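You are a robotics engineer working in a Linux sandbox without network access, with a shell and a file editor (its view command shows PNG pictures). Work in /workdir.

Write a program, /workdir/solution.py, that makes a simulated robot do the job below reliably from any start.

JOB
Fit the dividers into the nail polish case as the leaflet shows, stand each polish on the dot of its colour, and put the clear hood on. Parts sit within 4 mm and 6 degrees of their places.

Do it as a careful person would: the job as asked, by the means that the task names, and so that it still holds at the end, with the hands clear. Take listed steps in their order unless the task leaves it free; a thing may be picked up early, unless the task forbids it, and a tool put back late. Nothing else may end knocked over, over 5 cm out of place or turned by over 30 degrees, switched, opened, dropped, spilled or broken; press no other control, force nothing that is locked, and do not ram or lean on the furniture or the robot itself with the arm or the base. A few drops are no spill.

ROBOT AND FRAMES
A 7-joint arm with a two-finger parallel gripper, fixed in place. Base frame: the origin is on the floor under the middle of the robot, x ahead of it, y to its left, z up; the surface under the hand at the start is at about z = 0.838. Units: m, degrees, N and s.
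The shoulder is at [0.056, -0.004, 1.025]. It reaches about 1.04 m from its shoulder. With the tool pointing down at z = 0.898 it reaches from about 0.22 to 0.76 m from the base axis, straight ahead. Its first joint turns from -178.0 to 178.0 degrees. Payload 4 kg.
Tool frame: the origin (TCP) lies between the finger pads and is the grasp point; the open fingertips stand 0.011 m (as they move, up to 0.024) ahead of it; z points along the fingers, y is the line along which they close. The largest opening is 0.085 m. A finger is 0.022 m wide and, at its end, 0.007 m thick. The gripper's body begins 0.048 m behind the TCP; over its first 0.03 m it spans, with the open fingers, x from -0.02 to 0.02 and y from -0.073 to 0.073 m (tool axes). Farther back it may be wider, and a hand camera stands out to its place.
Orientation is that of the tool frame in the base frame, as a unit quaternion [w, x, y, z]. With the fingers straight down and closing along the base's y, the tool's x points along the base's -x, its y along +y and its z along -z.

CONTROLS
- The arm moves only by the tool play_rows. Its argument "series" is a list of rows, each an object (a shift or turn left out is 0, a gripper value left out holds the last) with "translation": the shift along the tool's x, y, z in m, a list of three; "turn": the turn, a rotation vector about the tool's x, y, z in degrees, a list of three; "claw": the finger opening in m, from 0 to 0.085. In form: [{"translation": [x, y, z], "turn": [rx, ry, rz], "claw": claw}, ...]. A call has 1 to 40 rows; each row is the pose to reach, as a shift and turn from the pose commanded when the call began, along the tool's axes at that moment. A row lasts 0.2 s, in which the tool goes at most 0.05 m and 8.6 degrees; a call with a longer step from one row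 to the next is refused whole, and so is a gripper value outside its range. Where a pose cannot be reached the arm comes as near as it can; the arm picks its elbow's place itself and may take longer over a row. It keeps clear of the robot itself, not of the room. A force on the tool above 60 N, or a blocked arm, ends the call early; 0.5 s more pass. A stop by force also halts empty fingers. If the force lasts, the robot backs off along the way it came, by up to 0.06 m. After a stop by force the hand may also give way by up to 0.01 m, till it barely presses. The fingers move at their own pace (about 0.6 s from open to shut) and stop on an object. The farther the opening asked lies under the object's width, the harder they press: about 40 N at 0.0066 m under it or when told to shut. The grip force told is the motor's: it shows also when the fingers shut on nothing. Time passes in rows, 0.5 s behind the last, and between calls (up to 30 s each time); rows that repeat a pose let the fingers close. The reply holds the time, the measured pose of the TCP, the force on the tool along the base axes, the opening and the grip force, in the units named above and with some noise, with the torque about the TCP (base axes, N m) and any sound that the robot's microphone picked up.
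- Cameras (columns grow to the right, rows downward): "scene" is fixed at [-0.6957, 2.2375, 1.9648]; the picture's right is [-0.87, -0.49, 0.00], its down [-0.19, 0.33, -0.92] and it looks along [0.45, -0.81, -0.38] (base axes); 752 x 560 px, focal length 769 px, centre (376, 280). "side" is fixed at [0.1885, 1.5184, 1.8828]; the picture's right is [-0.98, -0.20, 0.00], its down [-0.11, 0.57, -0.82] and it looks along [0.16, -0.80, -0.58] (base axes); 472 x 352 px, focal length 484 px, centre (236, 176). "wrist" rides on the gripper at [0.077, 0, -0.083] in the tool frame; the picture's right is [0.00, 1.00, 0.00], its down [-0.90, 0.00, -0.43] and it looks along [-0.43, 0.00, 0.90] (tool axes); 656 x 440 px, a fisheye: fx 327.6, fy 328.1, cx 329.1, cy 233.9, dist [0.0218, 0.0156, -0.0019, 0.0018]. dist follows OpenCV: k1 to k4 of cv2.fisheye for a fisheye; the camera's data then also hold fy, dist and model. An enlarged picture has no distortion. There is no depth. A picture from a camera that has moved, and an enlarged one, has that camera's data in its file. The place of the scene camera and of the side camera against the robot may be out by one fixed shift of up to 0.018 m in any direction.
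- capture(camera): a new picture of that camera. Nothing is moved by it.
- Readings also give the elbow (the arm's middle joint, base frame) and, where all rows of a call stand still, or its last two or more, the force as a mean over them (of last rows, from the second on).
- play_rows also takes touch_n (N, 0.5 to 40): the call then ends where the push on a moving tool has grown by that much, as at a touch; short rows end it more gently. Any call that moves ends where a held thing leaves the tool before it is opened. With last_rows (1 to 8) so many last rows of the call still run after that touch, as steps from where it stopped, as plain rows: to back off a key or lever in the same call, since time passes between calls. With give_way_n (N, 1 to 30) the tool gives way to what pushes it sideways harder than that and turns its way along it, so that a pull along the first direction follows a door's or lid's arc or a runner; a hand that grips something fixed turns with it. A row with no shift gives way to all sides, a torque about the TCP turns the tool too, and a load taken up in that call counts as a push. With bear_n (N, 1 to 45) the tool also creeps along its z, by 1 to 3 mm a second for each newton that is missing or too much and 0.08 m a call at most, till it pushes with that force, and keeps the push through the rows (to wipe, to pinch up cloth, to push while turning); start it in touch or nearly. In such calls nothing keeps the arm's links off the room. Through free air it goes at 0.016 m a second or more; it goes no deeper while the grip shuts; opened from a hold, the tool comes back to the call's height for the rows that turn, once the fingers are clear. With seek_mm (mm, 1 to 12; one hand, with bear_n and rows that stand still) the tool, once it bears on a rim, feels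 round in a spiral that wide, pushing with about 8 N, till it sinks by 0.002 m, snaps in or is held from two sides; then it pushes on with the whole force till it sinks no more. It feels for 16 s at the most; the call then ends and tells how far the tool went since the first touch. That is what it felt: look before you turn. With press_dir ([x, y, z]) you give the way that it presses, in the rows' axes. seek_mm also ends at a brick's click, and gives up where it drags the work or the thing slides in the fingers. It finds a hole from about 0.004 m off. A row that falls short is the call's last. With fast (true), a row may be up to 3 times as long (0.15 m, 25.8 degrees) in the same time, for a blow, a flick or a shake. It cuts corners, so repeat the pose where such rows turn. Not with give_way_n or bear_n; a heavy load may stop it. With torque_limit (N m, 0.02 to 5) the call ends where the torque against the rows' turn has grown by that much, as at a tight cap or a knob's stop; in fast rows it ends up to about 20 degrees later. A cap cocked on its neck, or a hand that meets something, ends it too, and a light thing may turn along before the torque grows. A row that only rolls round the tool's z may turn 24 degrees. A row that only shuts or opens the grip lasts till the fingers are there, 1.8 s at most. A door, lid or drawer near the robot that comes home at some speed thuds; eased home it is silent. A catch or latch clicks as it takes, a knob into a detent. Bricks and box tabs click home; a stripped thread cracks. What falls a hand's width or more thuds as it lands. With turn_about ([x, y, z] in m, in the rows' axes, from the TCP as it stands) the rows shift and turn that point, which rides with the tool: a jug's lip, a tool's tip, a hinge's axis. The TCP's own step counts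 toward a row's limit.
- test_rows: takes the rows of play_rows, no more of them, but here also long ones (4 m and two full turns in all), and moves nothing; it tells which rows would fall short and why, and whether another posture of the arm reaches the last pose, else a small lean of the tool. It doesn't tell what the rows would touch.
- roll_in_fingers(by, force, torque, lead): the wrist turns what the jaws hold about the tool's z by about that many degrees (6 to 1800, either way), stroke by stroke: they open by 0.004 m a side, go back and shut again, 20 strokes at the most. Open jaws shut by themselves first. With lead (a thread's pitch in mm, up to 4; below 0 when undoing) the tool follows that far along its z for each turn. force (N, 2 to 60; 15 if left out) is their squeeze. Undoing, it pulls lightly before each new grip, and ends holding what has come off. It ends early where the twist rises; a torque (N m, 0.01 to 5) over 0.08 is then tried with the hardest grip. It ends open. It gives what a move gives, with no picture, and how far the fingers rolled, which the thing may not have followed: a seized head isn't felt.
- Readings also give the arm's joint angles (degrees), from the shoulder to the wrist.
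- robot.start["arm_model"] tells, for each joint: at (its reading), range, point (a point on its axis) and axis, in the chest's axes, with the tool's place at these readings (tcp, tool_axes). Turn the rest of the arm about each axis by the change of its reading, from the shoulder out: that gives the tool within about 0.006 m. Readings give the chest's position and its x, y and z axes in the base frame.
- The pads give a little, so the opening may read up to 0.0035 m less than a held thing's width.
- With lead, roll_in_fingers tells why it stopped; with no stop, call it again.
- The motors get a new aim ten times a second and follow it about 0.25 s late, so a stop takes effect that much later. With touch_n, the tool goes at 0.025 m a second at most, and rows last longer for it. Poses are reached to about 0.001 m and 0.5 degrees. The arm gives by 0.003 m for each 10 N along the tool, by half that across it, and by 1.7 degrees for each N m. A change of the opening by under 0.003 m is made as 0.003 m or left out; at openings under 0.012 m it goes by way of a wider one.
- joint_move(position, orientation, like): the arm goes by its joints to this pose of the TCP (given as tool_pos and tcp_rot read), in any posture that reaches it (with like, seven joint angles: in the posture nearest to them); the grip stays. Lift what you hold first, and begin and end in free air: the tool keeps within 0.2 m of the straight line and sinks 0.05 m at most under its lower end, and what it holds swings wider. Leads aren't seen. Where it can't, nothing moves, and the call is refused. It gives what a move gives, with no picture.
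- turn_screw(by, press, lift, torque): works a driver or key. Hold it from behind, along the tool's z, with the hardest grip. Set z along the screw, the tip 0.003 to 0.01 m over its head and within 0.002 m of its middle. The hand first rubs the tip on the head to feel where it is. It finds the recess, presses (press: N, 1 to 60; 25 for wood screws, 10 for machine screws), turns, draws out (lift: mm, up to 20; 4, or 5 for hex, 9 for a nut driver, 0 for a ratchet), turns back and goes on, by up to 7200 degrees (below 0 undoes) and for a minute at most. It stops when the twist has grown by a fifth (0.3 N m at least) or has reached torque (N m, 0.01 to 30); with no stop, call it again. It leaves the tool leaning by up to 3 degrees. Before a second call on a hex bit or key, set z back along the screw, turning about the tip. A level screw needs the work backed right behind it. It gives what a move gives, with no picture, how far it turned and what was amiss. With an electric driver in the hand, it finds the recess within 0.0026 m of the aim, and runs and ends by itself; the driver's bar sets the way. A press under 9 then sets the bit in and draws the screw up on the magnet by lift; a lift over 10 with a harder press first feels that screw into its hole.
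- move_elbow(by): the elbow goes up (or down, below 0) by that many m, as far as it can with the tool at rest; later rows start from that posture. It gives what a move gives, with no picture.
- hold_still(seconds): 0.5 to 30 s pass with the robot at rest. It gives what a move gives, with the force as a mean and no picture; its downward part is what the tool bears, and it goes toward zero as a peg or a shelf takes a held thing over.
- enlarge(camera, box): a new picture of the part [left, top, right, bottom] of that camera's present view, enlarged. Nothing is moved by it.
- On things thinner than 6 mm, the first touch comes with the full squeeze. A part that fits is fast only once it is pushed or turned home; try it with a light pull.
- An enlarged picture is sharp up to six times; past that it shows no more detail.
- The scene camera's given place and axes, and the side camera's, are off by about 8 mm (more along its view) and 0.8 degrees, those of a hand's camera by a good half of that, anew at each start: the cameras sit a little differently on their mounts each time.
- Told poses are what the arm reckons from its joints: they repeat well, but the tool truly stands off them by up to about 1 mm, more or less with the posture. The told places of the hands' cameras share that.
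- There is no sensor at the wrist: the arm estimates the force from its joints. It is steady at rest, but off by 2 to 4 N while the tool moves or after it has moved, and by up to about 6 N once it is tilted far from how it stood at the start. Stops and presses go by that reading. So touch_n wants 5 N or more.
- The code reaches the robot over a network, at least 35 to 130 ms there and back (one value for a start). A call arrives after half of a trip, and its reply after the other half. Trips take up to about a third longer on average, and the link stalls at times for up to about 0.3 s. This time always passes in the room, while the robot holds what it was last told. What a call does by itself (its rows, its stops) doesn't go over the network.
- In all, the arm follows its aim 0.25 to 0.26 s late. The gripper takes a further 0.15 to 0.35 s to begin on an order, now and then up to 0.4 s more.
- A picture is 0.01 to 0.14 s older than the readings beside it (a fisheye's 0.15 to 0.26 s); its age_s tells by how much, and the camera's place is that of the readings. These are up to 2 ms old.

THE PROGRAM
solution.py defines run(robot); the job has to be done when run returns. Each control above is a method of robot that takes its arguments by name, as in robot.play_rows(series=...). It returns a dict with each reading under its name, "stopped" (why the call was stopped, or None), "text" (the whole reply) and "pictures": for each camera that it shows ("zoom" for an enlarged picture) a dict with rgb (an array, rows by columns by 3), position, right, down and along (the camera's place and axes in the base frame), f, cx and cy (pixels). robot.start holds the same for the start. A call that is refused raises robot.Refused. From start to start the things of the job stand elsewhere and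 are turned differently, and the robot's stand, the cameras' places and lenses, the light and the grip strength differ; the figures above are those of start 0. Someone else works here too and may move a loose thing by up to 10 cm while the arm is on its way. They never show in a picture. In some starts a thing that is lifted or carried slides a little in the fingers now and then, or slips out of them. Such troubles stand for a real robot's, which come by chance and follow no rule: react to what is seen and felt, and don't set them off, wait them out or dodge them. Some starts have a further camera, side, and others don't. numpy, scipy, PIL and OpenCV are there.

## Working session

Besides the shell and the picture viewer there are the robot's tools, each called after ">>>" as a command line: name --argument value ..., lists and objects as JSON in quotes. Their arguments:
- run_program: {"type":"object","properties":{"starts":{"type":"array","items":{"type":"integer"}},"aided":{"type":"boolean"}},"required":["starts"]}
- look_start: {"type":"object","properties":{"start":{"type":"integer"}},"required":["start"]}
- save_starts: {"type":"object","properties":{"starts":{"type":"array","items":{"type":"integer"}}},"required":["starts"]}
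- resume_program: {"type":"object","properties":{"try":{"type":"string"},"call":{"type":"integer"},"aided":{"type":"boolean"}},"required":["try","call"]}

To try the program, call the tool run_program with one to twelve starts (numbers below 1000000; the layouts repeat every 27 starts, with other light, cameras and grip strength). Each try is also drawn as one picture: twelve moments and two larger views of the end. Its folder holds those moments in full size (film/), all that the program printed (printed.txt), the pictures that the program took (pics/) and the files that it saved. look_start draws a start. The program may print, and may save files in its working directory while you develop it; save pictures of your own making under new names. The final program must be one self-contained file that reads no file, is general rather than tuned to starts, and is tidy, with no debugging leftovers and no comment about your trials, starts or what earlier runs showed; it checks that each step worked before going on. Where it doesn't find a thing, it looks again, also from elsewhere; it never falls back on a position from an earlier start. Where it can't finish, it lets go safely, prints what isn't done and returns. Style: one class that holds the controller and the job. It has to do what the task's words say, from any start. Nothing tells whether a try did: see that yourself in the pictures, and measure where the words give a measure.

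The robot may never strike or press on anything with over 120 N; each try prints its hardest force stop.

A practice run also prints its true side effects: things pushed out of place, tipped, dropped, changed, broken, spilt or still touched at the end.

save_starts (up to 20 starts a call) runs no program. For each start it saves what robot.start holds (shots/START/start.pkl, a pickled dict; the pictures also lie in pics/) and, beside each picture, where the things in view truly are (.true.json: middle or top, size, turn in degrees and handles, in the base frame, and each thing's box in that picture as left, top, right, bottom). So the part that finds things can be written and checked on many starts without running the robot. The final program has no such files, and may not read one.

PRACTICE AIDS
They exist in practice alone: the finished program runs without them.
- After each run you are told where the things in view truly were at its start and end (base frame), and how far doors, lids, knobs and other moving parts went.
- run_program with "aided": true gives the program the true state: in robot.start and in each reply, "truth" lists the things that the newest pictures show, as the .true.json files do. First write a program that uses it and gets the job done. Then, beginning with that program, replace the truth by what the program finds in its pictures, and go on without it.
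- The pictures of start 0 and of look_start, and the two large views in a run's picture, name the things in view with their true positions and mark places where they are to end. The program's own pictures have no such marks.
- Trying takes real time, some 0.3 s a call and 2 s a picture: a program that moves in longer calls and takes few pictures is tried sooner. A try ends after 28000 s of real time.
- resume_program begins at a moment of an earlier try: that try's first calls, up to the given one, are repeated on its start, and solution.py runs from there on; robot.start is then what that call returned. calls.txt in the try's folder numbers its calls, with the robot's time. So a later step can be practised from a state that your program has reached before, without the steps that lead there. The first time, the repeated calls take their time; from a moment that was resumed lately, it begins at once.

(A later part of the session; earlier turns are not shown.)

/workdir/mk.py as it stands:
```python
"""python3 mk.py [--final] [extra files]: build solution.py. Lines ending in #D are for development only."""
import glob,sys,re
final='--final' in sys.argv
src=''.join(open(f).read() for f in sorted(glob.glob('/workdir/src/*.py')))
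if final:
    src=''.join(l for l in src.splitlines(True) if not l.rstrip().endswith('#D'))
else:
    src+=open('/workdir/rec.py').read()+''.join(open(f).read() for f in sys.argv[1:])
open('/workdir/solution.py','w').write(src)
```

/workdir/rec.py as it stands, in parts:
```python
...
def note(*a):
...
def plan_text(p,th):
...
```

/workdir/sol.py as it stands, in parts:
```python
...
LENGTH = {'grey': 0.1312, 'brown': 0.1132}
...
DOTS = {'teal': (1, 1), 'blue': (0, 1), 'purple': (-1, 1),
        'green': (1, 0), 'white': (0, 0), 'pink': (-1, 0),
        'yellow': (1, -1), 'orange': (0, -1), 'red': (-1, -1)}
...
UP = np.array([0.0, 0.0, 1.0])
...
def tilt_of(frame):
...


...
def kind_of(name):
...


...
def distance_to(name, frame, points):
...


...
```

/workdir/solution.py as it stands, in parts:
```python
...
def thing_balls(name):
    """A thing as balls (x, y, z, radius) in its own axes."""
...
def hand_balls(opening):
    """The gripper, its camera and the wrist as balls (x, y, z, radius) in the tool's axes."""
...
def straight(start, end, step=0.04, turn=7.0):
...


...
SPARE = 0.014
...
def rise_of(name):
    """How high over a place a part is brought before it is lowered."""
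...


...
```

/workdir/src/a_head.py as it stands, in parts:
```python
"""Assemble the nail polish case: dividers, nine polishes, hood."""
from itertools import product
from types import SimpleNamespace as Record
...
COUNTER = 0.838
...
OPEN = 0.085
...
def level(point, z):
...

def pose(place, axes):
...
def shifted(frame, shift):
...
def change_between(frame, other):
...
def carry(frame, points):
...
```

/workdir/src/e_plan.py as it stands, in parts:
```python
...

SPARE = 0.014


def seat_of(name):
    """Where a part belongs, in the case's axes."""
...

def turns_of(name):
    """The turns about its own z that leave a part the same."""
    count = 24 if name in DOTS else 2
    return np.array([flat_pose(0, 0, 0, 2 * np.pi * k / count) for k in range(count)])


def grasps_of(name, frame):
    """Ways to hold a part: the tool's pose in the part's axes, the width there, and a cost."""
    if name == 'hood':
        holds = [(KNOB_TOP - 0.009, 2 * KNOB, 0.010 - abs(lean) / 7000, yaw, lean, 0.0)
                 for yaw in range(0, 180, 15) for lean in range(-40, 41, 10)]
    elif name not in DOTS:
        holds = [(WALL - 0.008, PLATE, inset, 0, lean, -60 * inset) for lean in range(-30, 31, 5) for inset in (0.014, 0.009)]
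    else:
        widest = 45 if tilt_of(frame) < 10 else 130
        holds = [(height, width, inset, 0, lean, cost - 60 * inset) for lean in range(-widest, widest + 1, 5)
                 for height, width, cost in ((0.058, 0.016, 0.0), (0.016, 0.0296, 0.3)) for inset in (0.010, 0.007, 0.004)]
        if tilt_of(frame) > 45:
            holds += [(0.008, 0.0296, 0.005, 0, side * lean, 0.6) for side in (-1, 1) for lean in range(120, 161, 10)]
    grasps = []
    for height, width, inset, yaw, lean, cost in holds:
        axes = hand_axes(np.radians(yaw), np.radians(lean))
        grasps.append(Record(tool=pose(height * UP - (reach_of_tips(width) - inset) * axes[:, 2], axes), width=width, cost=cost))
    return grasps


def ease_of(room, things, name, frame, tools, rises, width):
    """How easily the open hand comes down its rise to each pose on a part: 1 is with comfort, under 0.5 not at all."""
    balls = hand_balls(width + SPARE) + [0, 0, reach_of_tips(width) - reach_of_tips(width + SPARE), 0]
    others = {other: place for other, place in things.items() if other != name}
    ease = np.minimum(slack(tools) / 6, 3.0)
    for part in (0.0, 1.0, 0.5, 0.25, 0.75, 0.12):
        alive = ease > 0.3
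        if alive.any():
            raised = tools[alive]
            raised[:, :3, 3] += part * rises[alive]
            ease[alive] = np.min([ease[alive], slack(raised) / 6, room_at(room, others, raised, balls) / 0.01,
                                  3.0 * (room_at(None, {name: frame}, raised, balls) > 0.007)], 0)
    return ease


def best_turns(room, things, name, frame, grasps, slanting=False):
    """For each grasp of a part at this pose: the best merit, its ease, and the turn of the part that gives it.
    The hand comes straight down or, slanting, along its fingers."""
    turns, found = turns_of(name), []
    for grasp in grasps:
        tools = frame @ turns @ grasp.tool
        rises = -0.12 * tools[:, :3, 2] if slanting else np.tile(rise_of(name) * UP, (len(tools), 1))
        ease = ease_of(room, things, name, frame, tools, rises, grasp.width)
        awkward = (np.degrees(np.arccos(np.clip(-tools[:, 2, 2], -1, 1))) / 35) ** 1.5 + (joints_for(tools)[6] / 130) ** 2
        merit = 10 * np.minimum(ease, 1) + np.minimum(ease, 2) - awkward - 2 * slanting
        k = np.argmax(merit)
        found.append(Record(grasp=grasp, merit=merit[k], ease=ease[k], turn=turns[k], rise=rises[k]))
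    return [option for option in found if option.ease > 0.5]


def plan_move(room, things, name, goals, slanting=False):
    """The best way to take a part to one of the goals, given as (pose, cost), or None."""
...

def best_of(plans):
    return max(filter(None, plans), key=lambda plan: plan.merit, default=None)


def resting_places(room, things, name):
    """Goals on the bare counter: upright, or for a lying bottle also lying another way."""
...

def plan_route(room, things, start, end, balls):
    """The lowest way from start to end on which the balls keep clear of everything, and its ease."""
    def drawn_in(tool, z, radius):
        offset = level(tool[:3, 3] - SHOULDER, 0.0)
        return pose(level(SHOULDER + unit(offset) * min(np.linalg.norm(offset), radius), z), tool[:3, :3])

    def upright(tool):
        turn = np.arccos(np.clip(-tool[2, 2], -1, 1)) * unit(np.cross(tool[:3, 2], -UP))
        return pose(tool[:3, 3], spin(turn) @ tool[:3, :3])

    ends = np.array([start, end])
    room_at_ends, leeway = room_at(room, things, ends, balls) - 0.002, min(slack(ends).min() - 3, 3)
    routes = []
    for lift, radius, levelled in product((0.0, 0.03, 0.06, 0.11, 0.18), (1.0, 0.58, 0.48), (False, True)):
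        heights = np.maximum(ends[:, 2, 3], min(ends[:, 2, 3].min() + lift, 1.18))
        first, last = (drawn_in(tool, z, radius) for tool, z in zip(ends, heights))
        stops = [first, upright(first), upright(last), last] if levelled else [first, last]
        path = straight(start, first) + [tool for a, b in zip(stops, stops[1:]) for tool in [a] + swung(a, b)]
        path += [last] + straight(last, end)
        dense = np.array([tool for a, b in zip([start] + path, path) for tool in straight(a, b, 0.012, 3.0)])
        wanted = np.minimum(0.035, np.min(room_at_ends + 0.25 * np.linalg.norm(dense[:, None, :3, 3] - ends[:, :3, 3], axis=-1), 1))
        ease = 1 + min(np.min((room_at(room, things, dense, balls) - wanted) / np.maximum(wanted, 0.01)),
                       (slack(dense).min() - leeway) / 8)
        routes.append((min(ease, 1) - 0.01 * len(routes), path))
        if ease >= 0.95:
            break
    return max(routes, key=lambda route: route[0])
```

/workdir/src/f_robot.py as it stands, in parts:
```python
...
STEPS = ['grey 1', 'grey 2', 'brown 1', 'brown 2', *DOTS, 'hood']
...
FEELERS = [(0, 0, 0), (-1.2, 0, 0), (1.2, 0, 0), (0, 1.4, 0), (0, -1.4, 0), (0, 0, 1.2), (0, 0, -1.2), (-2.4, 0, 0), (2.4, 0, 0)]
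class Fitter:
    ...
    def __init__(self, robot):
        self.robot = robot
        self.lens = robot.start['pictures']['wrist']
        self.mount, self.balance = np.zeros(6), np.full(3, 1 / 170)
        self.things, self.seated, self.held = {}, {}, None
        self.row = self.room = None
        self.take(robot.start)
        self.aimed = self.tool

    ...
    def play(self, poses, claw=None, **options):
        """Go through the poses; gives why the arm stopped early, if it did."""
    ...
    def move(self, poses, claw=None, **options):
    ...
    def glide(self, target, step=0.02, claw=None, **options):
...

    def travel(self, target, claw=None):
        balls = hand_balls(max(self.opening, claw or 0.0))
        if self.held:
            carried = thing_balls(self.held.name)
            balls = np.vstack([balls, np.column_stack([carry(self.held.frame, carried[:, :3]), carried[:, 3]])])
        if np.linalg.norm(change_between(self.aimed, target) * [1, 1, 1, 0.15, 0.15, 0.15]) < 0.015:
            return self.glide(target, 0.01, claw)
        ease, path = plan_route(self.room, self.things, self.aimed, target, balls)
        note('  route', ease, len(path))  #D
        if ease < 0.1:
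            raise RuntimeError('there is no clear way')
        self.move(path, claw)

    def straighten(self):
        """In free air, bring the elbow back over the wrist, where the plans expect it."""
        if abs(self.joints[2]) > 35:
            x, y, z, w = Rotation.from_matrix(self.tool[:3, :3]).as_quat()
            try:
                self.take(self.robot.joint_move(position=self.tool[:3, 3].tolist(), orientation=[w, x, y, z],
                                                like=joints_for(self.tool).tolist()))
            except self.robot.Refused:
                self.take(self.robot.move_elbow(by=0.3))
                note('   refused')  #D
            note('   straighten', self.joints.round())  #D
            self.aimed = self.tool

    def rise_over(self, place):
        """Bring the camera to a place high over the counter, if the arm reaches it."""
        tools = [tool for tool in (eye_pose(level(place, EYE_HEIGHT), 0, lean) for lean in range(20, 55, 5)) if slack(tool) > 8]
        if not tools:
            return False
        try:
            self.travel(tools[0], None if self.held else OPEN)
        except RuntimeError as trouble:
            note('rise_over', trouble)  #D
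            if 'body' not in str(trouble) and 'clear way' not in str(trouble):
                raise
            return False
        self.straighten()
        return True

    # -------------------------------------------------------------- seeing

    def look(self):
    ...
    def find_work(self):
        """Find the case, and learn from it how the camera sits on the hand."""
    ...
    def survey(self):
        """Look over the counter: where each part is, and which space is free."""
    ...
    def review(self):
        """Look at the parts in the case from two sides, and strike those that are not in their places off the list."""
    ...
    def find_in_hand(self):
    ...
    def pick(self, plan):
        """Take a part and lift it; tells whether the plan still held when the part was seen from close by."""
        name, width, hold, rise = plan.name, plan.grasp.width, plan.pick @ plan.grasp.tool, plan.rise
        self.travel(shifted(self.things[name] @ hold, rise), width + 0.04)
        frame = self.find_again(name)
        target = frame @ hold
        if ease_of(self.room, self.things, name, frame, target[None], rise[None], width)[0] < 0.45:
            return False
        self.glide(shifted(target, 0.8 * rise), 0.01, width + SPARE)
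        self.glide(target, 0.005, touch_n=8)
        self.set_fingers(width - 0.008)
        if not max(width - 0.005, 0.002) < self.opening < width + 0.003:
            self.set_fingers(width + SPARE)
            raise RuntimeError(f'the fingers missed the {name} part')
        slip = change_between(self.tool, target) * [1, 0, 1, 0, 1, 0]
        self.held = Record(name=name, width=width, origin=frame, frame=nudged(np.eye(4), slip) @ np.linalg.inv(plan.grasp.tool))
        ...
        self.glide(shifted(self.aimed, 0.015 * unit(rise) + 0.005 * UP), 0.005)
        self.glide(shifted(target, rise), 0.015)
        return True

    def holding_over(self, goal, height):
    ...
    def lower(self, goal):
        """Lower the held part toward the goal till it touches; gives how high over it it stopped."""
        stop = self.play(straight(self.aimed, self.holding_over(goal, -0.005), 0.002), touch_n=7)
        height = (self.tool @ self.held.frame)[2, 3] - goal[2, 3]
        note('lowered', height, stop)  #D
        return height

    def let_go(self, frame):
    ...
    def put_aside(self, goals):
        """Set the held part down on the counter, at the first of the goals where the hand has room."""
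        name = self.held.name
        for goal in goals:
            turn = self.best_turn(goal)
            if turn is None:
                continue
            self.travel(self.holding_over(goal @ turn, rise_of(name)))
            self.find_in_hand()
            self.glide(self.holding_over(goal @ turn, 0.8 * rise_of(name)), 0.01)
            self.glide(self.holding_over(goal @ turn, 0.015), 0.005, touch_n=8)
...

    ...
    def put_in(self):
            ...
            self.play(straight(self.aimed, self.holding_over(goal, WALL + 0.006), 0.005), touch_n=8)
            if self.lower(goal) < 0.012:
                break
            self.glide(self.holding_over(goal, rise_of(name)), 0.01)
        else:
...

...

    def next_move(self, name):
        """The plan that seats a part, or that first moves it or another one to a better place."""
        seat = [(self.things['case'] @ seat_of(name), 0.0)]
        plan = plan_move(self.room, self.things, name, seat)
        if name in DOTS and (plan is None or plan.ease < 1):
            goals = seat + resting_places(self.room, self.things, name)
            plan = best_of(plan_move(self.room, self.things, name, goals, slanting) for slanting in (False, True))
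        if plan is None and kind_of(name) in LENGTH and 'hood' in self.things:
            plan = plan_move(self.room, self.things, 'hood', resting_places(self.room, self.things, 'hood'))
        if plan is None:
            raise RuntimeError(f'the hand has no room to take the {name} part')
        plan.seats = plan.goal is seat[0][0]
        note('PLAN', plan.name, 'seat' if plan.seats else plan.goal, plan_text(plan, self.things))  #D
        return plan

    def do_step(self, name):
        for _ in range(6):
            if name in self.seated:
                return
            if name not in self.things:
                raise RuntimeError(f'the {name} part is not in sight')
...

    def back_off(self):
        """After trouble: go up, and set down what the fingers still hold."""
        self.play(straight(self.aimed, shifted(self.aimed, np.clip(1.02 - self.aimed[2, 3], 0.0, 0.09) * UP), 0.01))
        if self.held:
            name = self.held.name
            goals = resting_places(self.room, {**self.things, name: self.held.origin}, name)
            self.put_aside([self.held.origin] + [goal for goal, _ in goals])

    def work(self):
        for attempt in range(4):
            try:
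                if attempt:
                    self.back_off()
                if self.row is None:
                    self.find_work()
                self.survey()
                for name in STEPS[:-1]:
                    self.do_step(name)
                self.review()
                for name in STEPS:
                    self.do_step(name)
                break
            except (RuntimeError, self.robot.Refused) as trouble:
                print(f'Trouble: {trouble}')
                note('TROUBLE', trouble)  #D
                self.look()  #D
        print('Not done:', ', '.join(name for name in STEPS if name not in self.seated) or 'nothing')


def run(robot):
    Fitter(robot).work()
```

View /workdir/v/m.png

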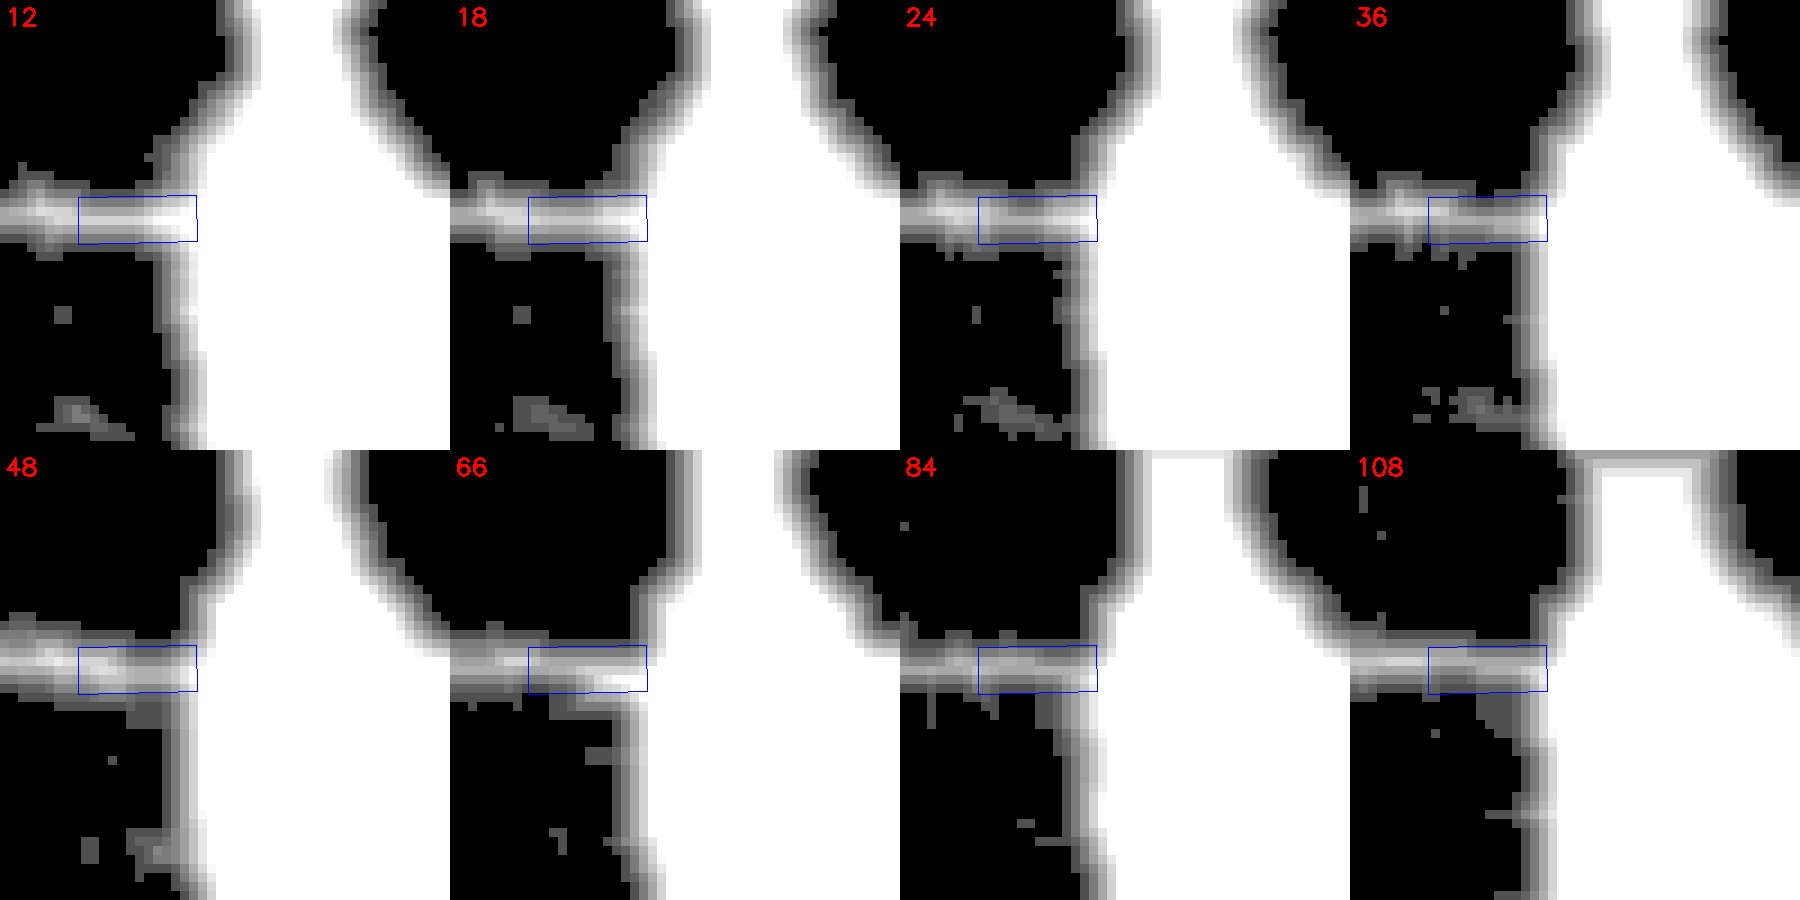

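```bash
cd /workdir && python3 - <<'E'
p='src/e_plan.py'; s=open(p).read()
s=s.replace('''def turns_of(name):
    """The turns about its own z that leave a part the same."""
    count = 24 if name in DOTS else 2''','''def turns_of(name, frame):
    """The turns about its own z that leave a part the same."""
    count = 2 if name not in DOTS else 24 if tilt_of(frame) < 10 else 72''')
s=s.replace("turns, found = turns_of(name), []","turns, found = turns_of(name, frame), []")
s=s.replace("1 is with comfort, under 0.5 not at all.","1 is with comfort, 0 means touching.")
s=s.replace("alive = ease > 0.3","alive = ease > TIGHT")
s=s.replace("if option.ease > 0.5]","if option.ease > TIGHT]")
s=s.replace("SPARE = 0.014\n","SPARE = 0.014\nTIGHT = 0.2\n")
s=s.replace("holds += [(0.008, 0.0296, 0.005, 0, side * lean, 0.6) for side in (-1, 1) for lean in range(120, 161, 10)]",
"holds += [(0.007, 0.0296, 0.005, 0, side * lean, 0.6) for side in (-1, 1) for lean in range(115, 156, 5)]")
s=s.replace('''def plan_route(''','''def plan_way(room, things, name, seat):
    """The best plan that brings a part to its seat, if one is given, or else to a better place on the counter."""
    goals = [] if seat is None else [(seat, 0.0)]
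    plan = plan_move(room, things, name, goals) if goals else None
    if not goals or name in DOTS and ease_in(plan) < 1:
        goals += resting_places(room, things, name)
        plan = plan_move(room, things, name, goals)
    if name in DOTS and ease_in(plan) < 0.8:
        plan = best_of([plan, plan_move(room, things, name, goals, slanting=True)])
    return plan


def plan_route(''')
s=s.replace('''def best_of(plans):
''','''def ease_in(plan):
    return plan.ease if plan else 0.0


def best_of(plans):
''')
open(p,'w').write(s)
p='src/f_robot.py'; s=open(p).read()
old=s[s.index("    def next_move"):s.index("    def do_step")]
new='''    def next_move(self, name):
        """The plan that seats a part, or that first moves it, or a part in its way, to a better place."""
        seat = self.things['case'] @ seat_of(name)
        plan = plan_way(self.room, self.things, name, seat)
        distances = {other: distance_to(other, frame, self.things[name][:3, 3] + 0.015 * UP) for other, frame in self.things.items()
                     if other not in (name, 'case', *self.seated) and kind_of(other) not in LENGTH}
        for other in sorted(distances, key=distances.get):
            if ease_in(plan) > 0.7 or distances[other] > 0.1:
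                break
            rest = {key: frame for key, frame in self.things.items() if key != other}
            if ease_in(plan_way(self.room, rest, name, seat)) > ease_in(plan) + 0.25:
                aside = plan_way(self.room, self.things, other, None)
                plan = aside if ease_in(aside) > ease_in(plan) + 0.1 else plan
        if plan is None:
            raise RuntimeError(f'the hand has no room to take the {name} part')
        plan.seats = plan.goal is seat
        note('PLAN', plan.name, 'seat' if plan.seats else plan.goal, plan_text(plan, self.things), plan.rise.round(3))  #D
        return plan

'''
s=s.replace(old,new)
s=s.replace("rise[None], width)[0] < 0.45:","rise[None], width)[0] < min(0.45, plan.ease - 0.1):")
open(p,'w').write(s)
E
export OMP_NUM_THREADS=1 OPENBLAS_NUM_THREADS=1; time (timeout 570 python3 t34.py 24 8 17 > v/o1.txt 2>&1 & timeout 570 python3 t34.py 017_start31 18 19 > v/o2.txt 2>&1; wait); cat v/o1.txt v/o2.txt | cut -c1-700
```

```text
24 blue(t90)>aside t90 SLANT e0.27 w29 lean 30>30 q7 -107>47 routes 0.96 0.96
8 teal(t14)>aside t0 e0.95 w29 lean 21>30 q7 -128>-1 routes 0.98 0.92
17 hood(t0)>aside t0 e1.87 w24 lean 10>10 q7 -27>79 routes 0.85 -0.13 | brown 2(t0) e1.01 w4 lean 5>5 q7 31>-8 routes 0.32 0.76 | green(t90)>aside t90 e1.82 w29 lean 20>20 q7 137>-63 routes 0.93 0.92
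017_start31 green(t90)>aside t90 e0.99 w29 lean 27>25 q7 147>43 routes 0.98 0.98
18 brown 2(t0) e0.74 w4 lean 15>15 q7 42>16 routes 1.00 1.00 | blue(t90) e1.68 w16 lean 30>60 q7 73>-133 routes 0.53 0.06
19 
real	2m30.854s
user	4m35.654s
sys	0m0.505s
```

```bash
cd /workdir && python3 - <<'E'
p='src/f_robot.py'; s=open(p).read()
def rep(a,b):
    global s
    assert a in s,a
    s=s.replace(a,b)
rep("self.row = self.room = None","self.row = self.room = self.way_out = None")
rep("""            return False
        self.glide(shifted(target, 0.8 * rise), 0.01, width + SPARE)""","""            return False
        self.way_out = shifted(target, rise)
        self.glide(shifted(target, 0.8 * rise), 0.01, width + SPARE)""")
rep("""        self.glide(shifted(target, rise), 0.015)
        return True""","""        self.glide(self.way_out, 0.015)
        self.way_out = None
        return True""")
rep("self.holding_over(goal, -0.005), 0.002)","self.holding_over(goal, -0.007), 0.002)")
rep("""        stop = self.play(straight(self.aimed, self.holding_over(goal, -0.007), 0.002), touch_n=7)
""","""        self.play(straight(self.aimed, self.holding_over(goal, -0.007), 0.002), touch_n=7)
""")
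rep("note('lowered', height, stop)","note('lowered', height)")
rep("""            if turn is None:
                continue
            self.travel(self.holding_over(goal @ turn, rise_of(name)))
            self.find_in_hand()
""","""            if turn is None or not self.try_travel(self.holding_over(goal @ turn, rise_of(name))):
                continue
            self.find_in_hand()
""")
old=s[s.index("    def travel(self"):s.index("    def straighten")]
new='''    def try_travel(self, target, claw=None):
        """Go to a pose through free space; tells whether there was a way."""
        if np.linalg.norm(change_between(self.aimed, target) * [1, 1, 1, 0.15, 0.15, 0.15]) < 0.015:
            self.glide(target, 0.01, claw)
            return True
        balls = hand_balls(max(self.opening, claw or 0.0))
        if self.held:
            carried = thing_balls(self.held.name)
            balls = np.vstack([balls, np.column_stack([carry(self.held.frame, carried[:, :3]), carried[:, 3]])])
        ease, path = plan_route(self.room, self.things, self.aimed, target, balls)
        note('  route', ease, len(path))  #D
        if ease > 0.1:
            self.move(path, claw)
        return ease > 0.1

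    def travel(self, target, claw=None):
        if not self.try_travel(target, claw):
            raise RuntimeError('there is no clear way')

'''
s=s.replace(old,new)
rep("""        try:
            self.travel(tools[0], None if self.held else OPEN)
        except RuntimeError as trouble:
            note('rise_over', trouble)  #D
            if 'body' not in str(trouble) and 'clear way' not in str(trouble):
                raise
            return False
        self.straighten()
        return True
""","""        try:
            arrived = self.try_travel(tools[0], None if self.held else OPEN)
        except RuntimeError as trouble:
            note('rise_over', trouble)  #D
            if 'body' not in str(trouble):
                raise
            return False
        if arrived:
            self.straighten()
        return arrived
""")
rep("""        name = self.held.name
        for x, y, turn in FEELERS:
            goal""","""        name, blocked = self.held.name, 0
        for _ in FEELERS:
            x, y, turn = FEELERS[blocked]
            goal""")
rep("""            if self.lower(goal) < 0.012:
                break
""","""            height = self.lower(goal)
            if -0.0055 < height < 0.012:
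                break
            blocked += height > 0
""")
old=s[s.index("    def back_off"):s.index("def run(robot)")]
new='''    def back_off(self):
        """After trouble: draw the hand out, and set down what the fingers still hold."""
        above = shifted(self.aimed, np.clip(1.02 - self.aimed[2, 3], 0.0, 0.09) * UP)
        self.play(straight(self.aimed, above if self.way_out is None else self.way_out, 0.01))
        self.way_out = None
        if self.held:
            name = self.held.name
            goals = resting_places(self.room, {**self.things, name: self.held.origin}, name)
            self.put_aside([self.held.origin] + [goal for goal, _ in goals])

    def give_up(self):
        """Leave the hand empty and clear. A part that finds no place is set down on whatever is under it."""
        with suppress(RuntimeError, self.robot.Refused):
            self.back_off()
        if self.held:
            with suppress(RuntimeError, self.robot.Refused):
                self.play(straight(self.aimed, pose(level(self.aimed[:3, 3], COUNTER), self.aimed[:3, :3]), 0.004), touch_n=6)
                self.let_go(self.tool @ self.held.frame)

    def assemble(self):
        if self.row is None:
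            self.find_work()
        self.survey()
        for name in STEPS[:-1]:
            self.do_step(name)
        self.review()
        for name in STEPS:
            self.do_step(name)

    def work(self):
        """Do the job; after trouble, look afresh and go on, as long as that leads anywhere."""
        setbacks, most_done = 0, 0
        while setbacks < 4:
            try:
                if setbacks:
                    self.back_off()
                self.assemble()
                print('The case is assembled.')
                return
            except (RuntimeError, self.robot.Refused) as trouble:
                print(f'Trouble: {trouble}')
                note('TROUBLE', trouble)  #D
                self.look()  #D
                setbacks = 1 if len(self.seated) > most_done else setbacks + 1
                most_done = max(most_done, len(self.seated))
        self.give_up()
        print('Not done:', ', '.join(name for name in STEPS if name not in self.seated) or 'the last check')


'''
s=s.replace(old,new)
open(p,'w').write(s)
p='src/a_head.py'; s=open(p).read()
rep("from itertools import product","from contextlib import suppress\nfrom itertools import product")
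open(p,'w').write(s)
E
python3 mk.py && python3 -m pyflakes solution.py 2>&1 | head; python3 -c "import solution"; df -h /workdir | tail -1; du -sh runs
```

```text
python3.13: No module named pyflakes
/dev/vda        252G  5.7G   76G   7% /
3.9G	runs
```

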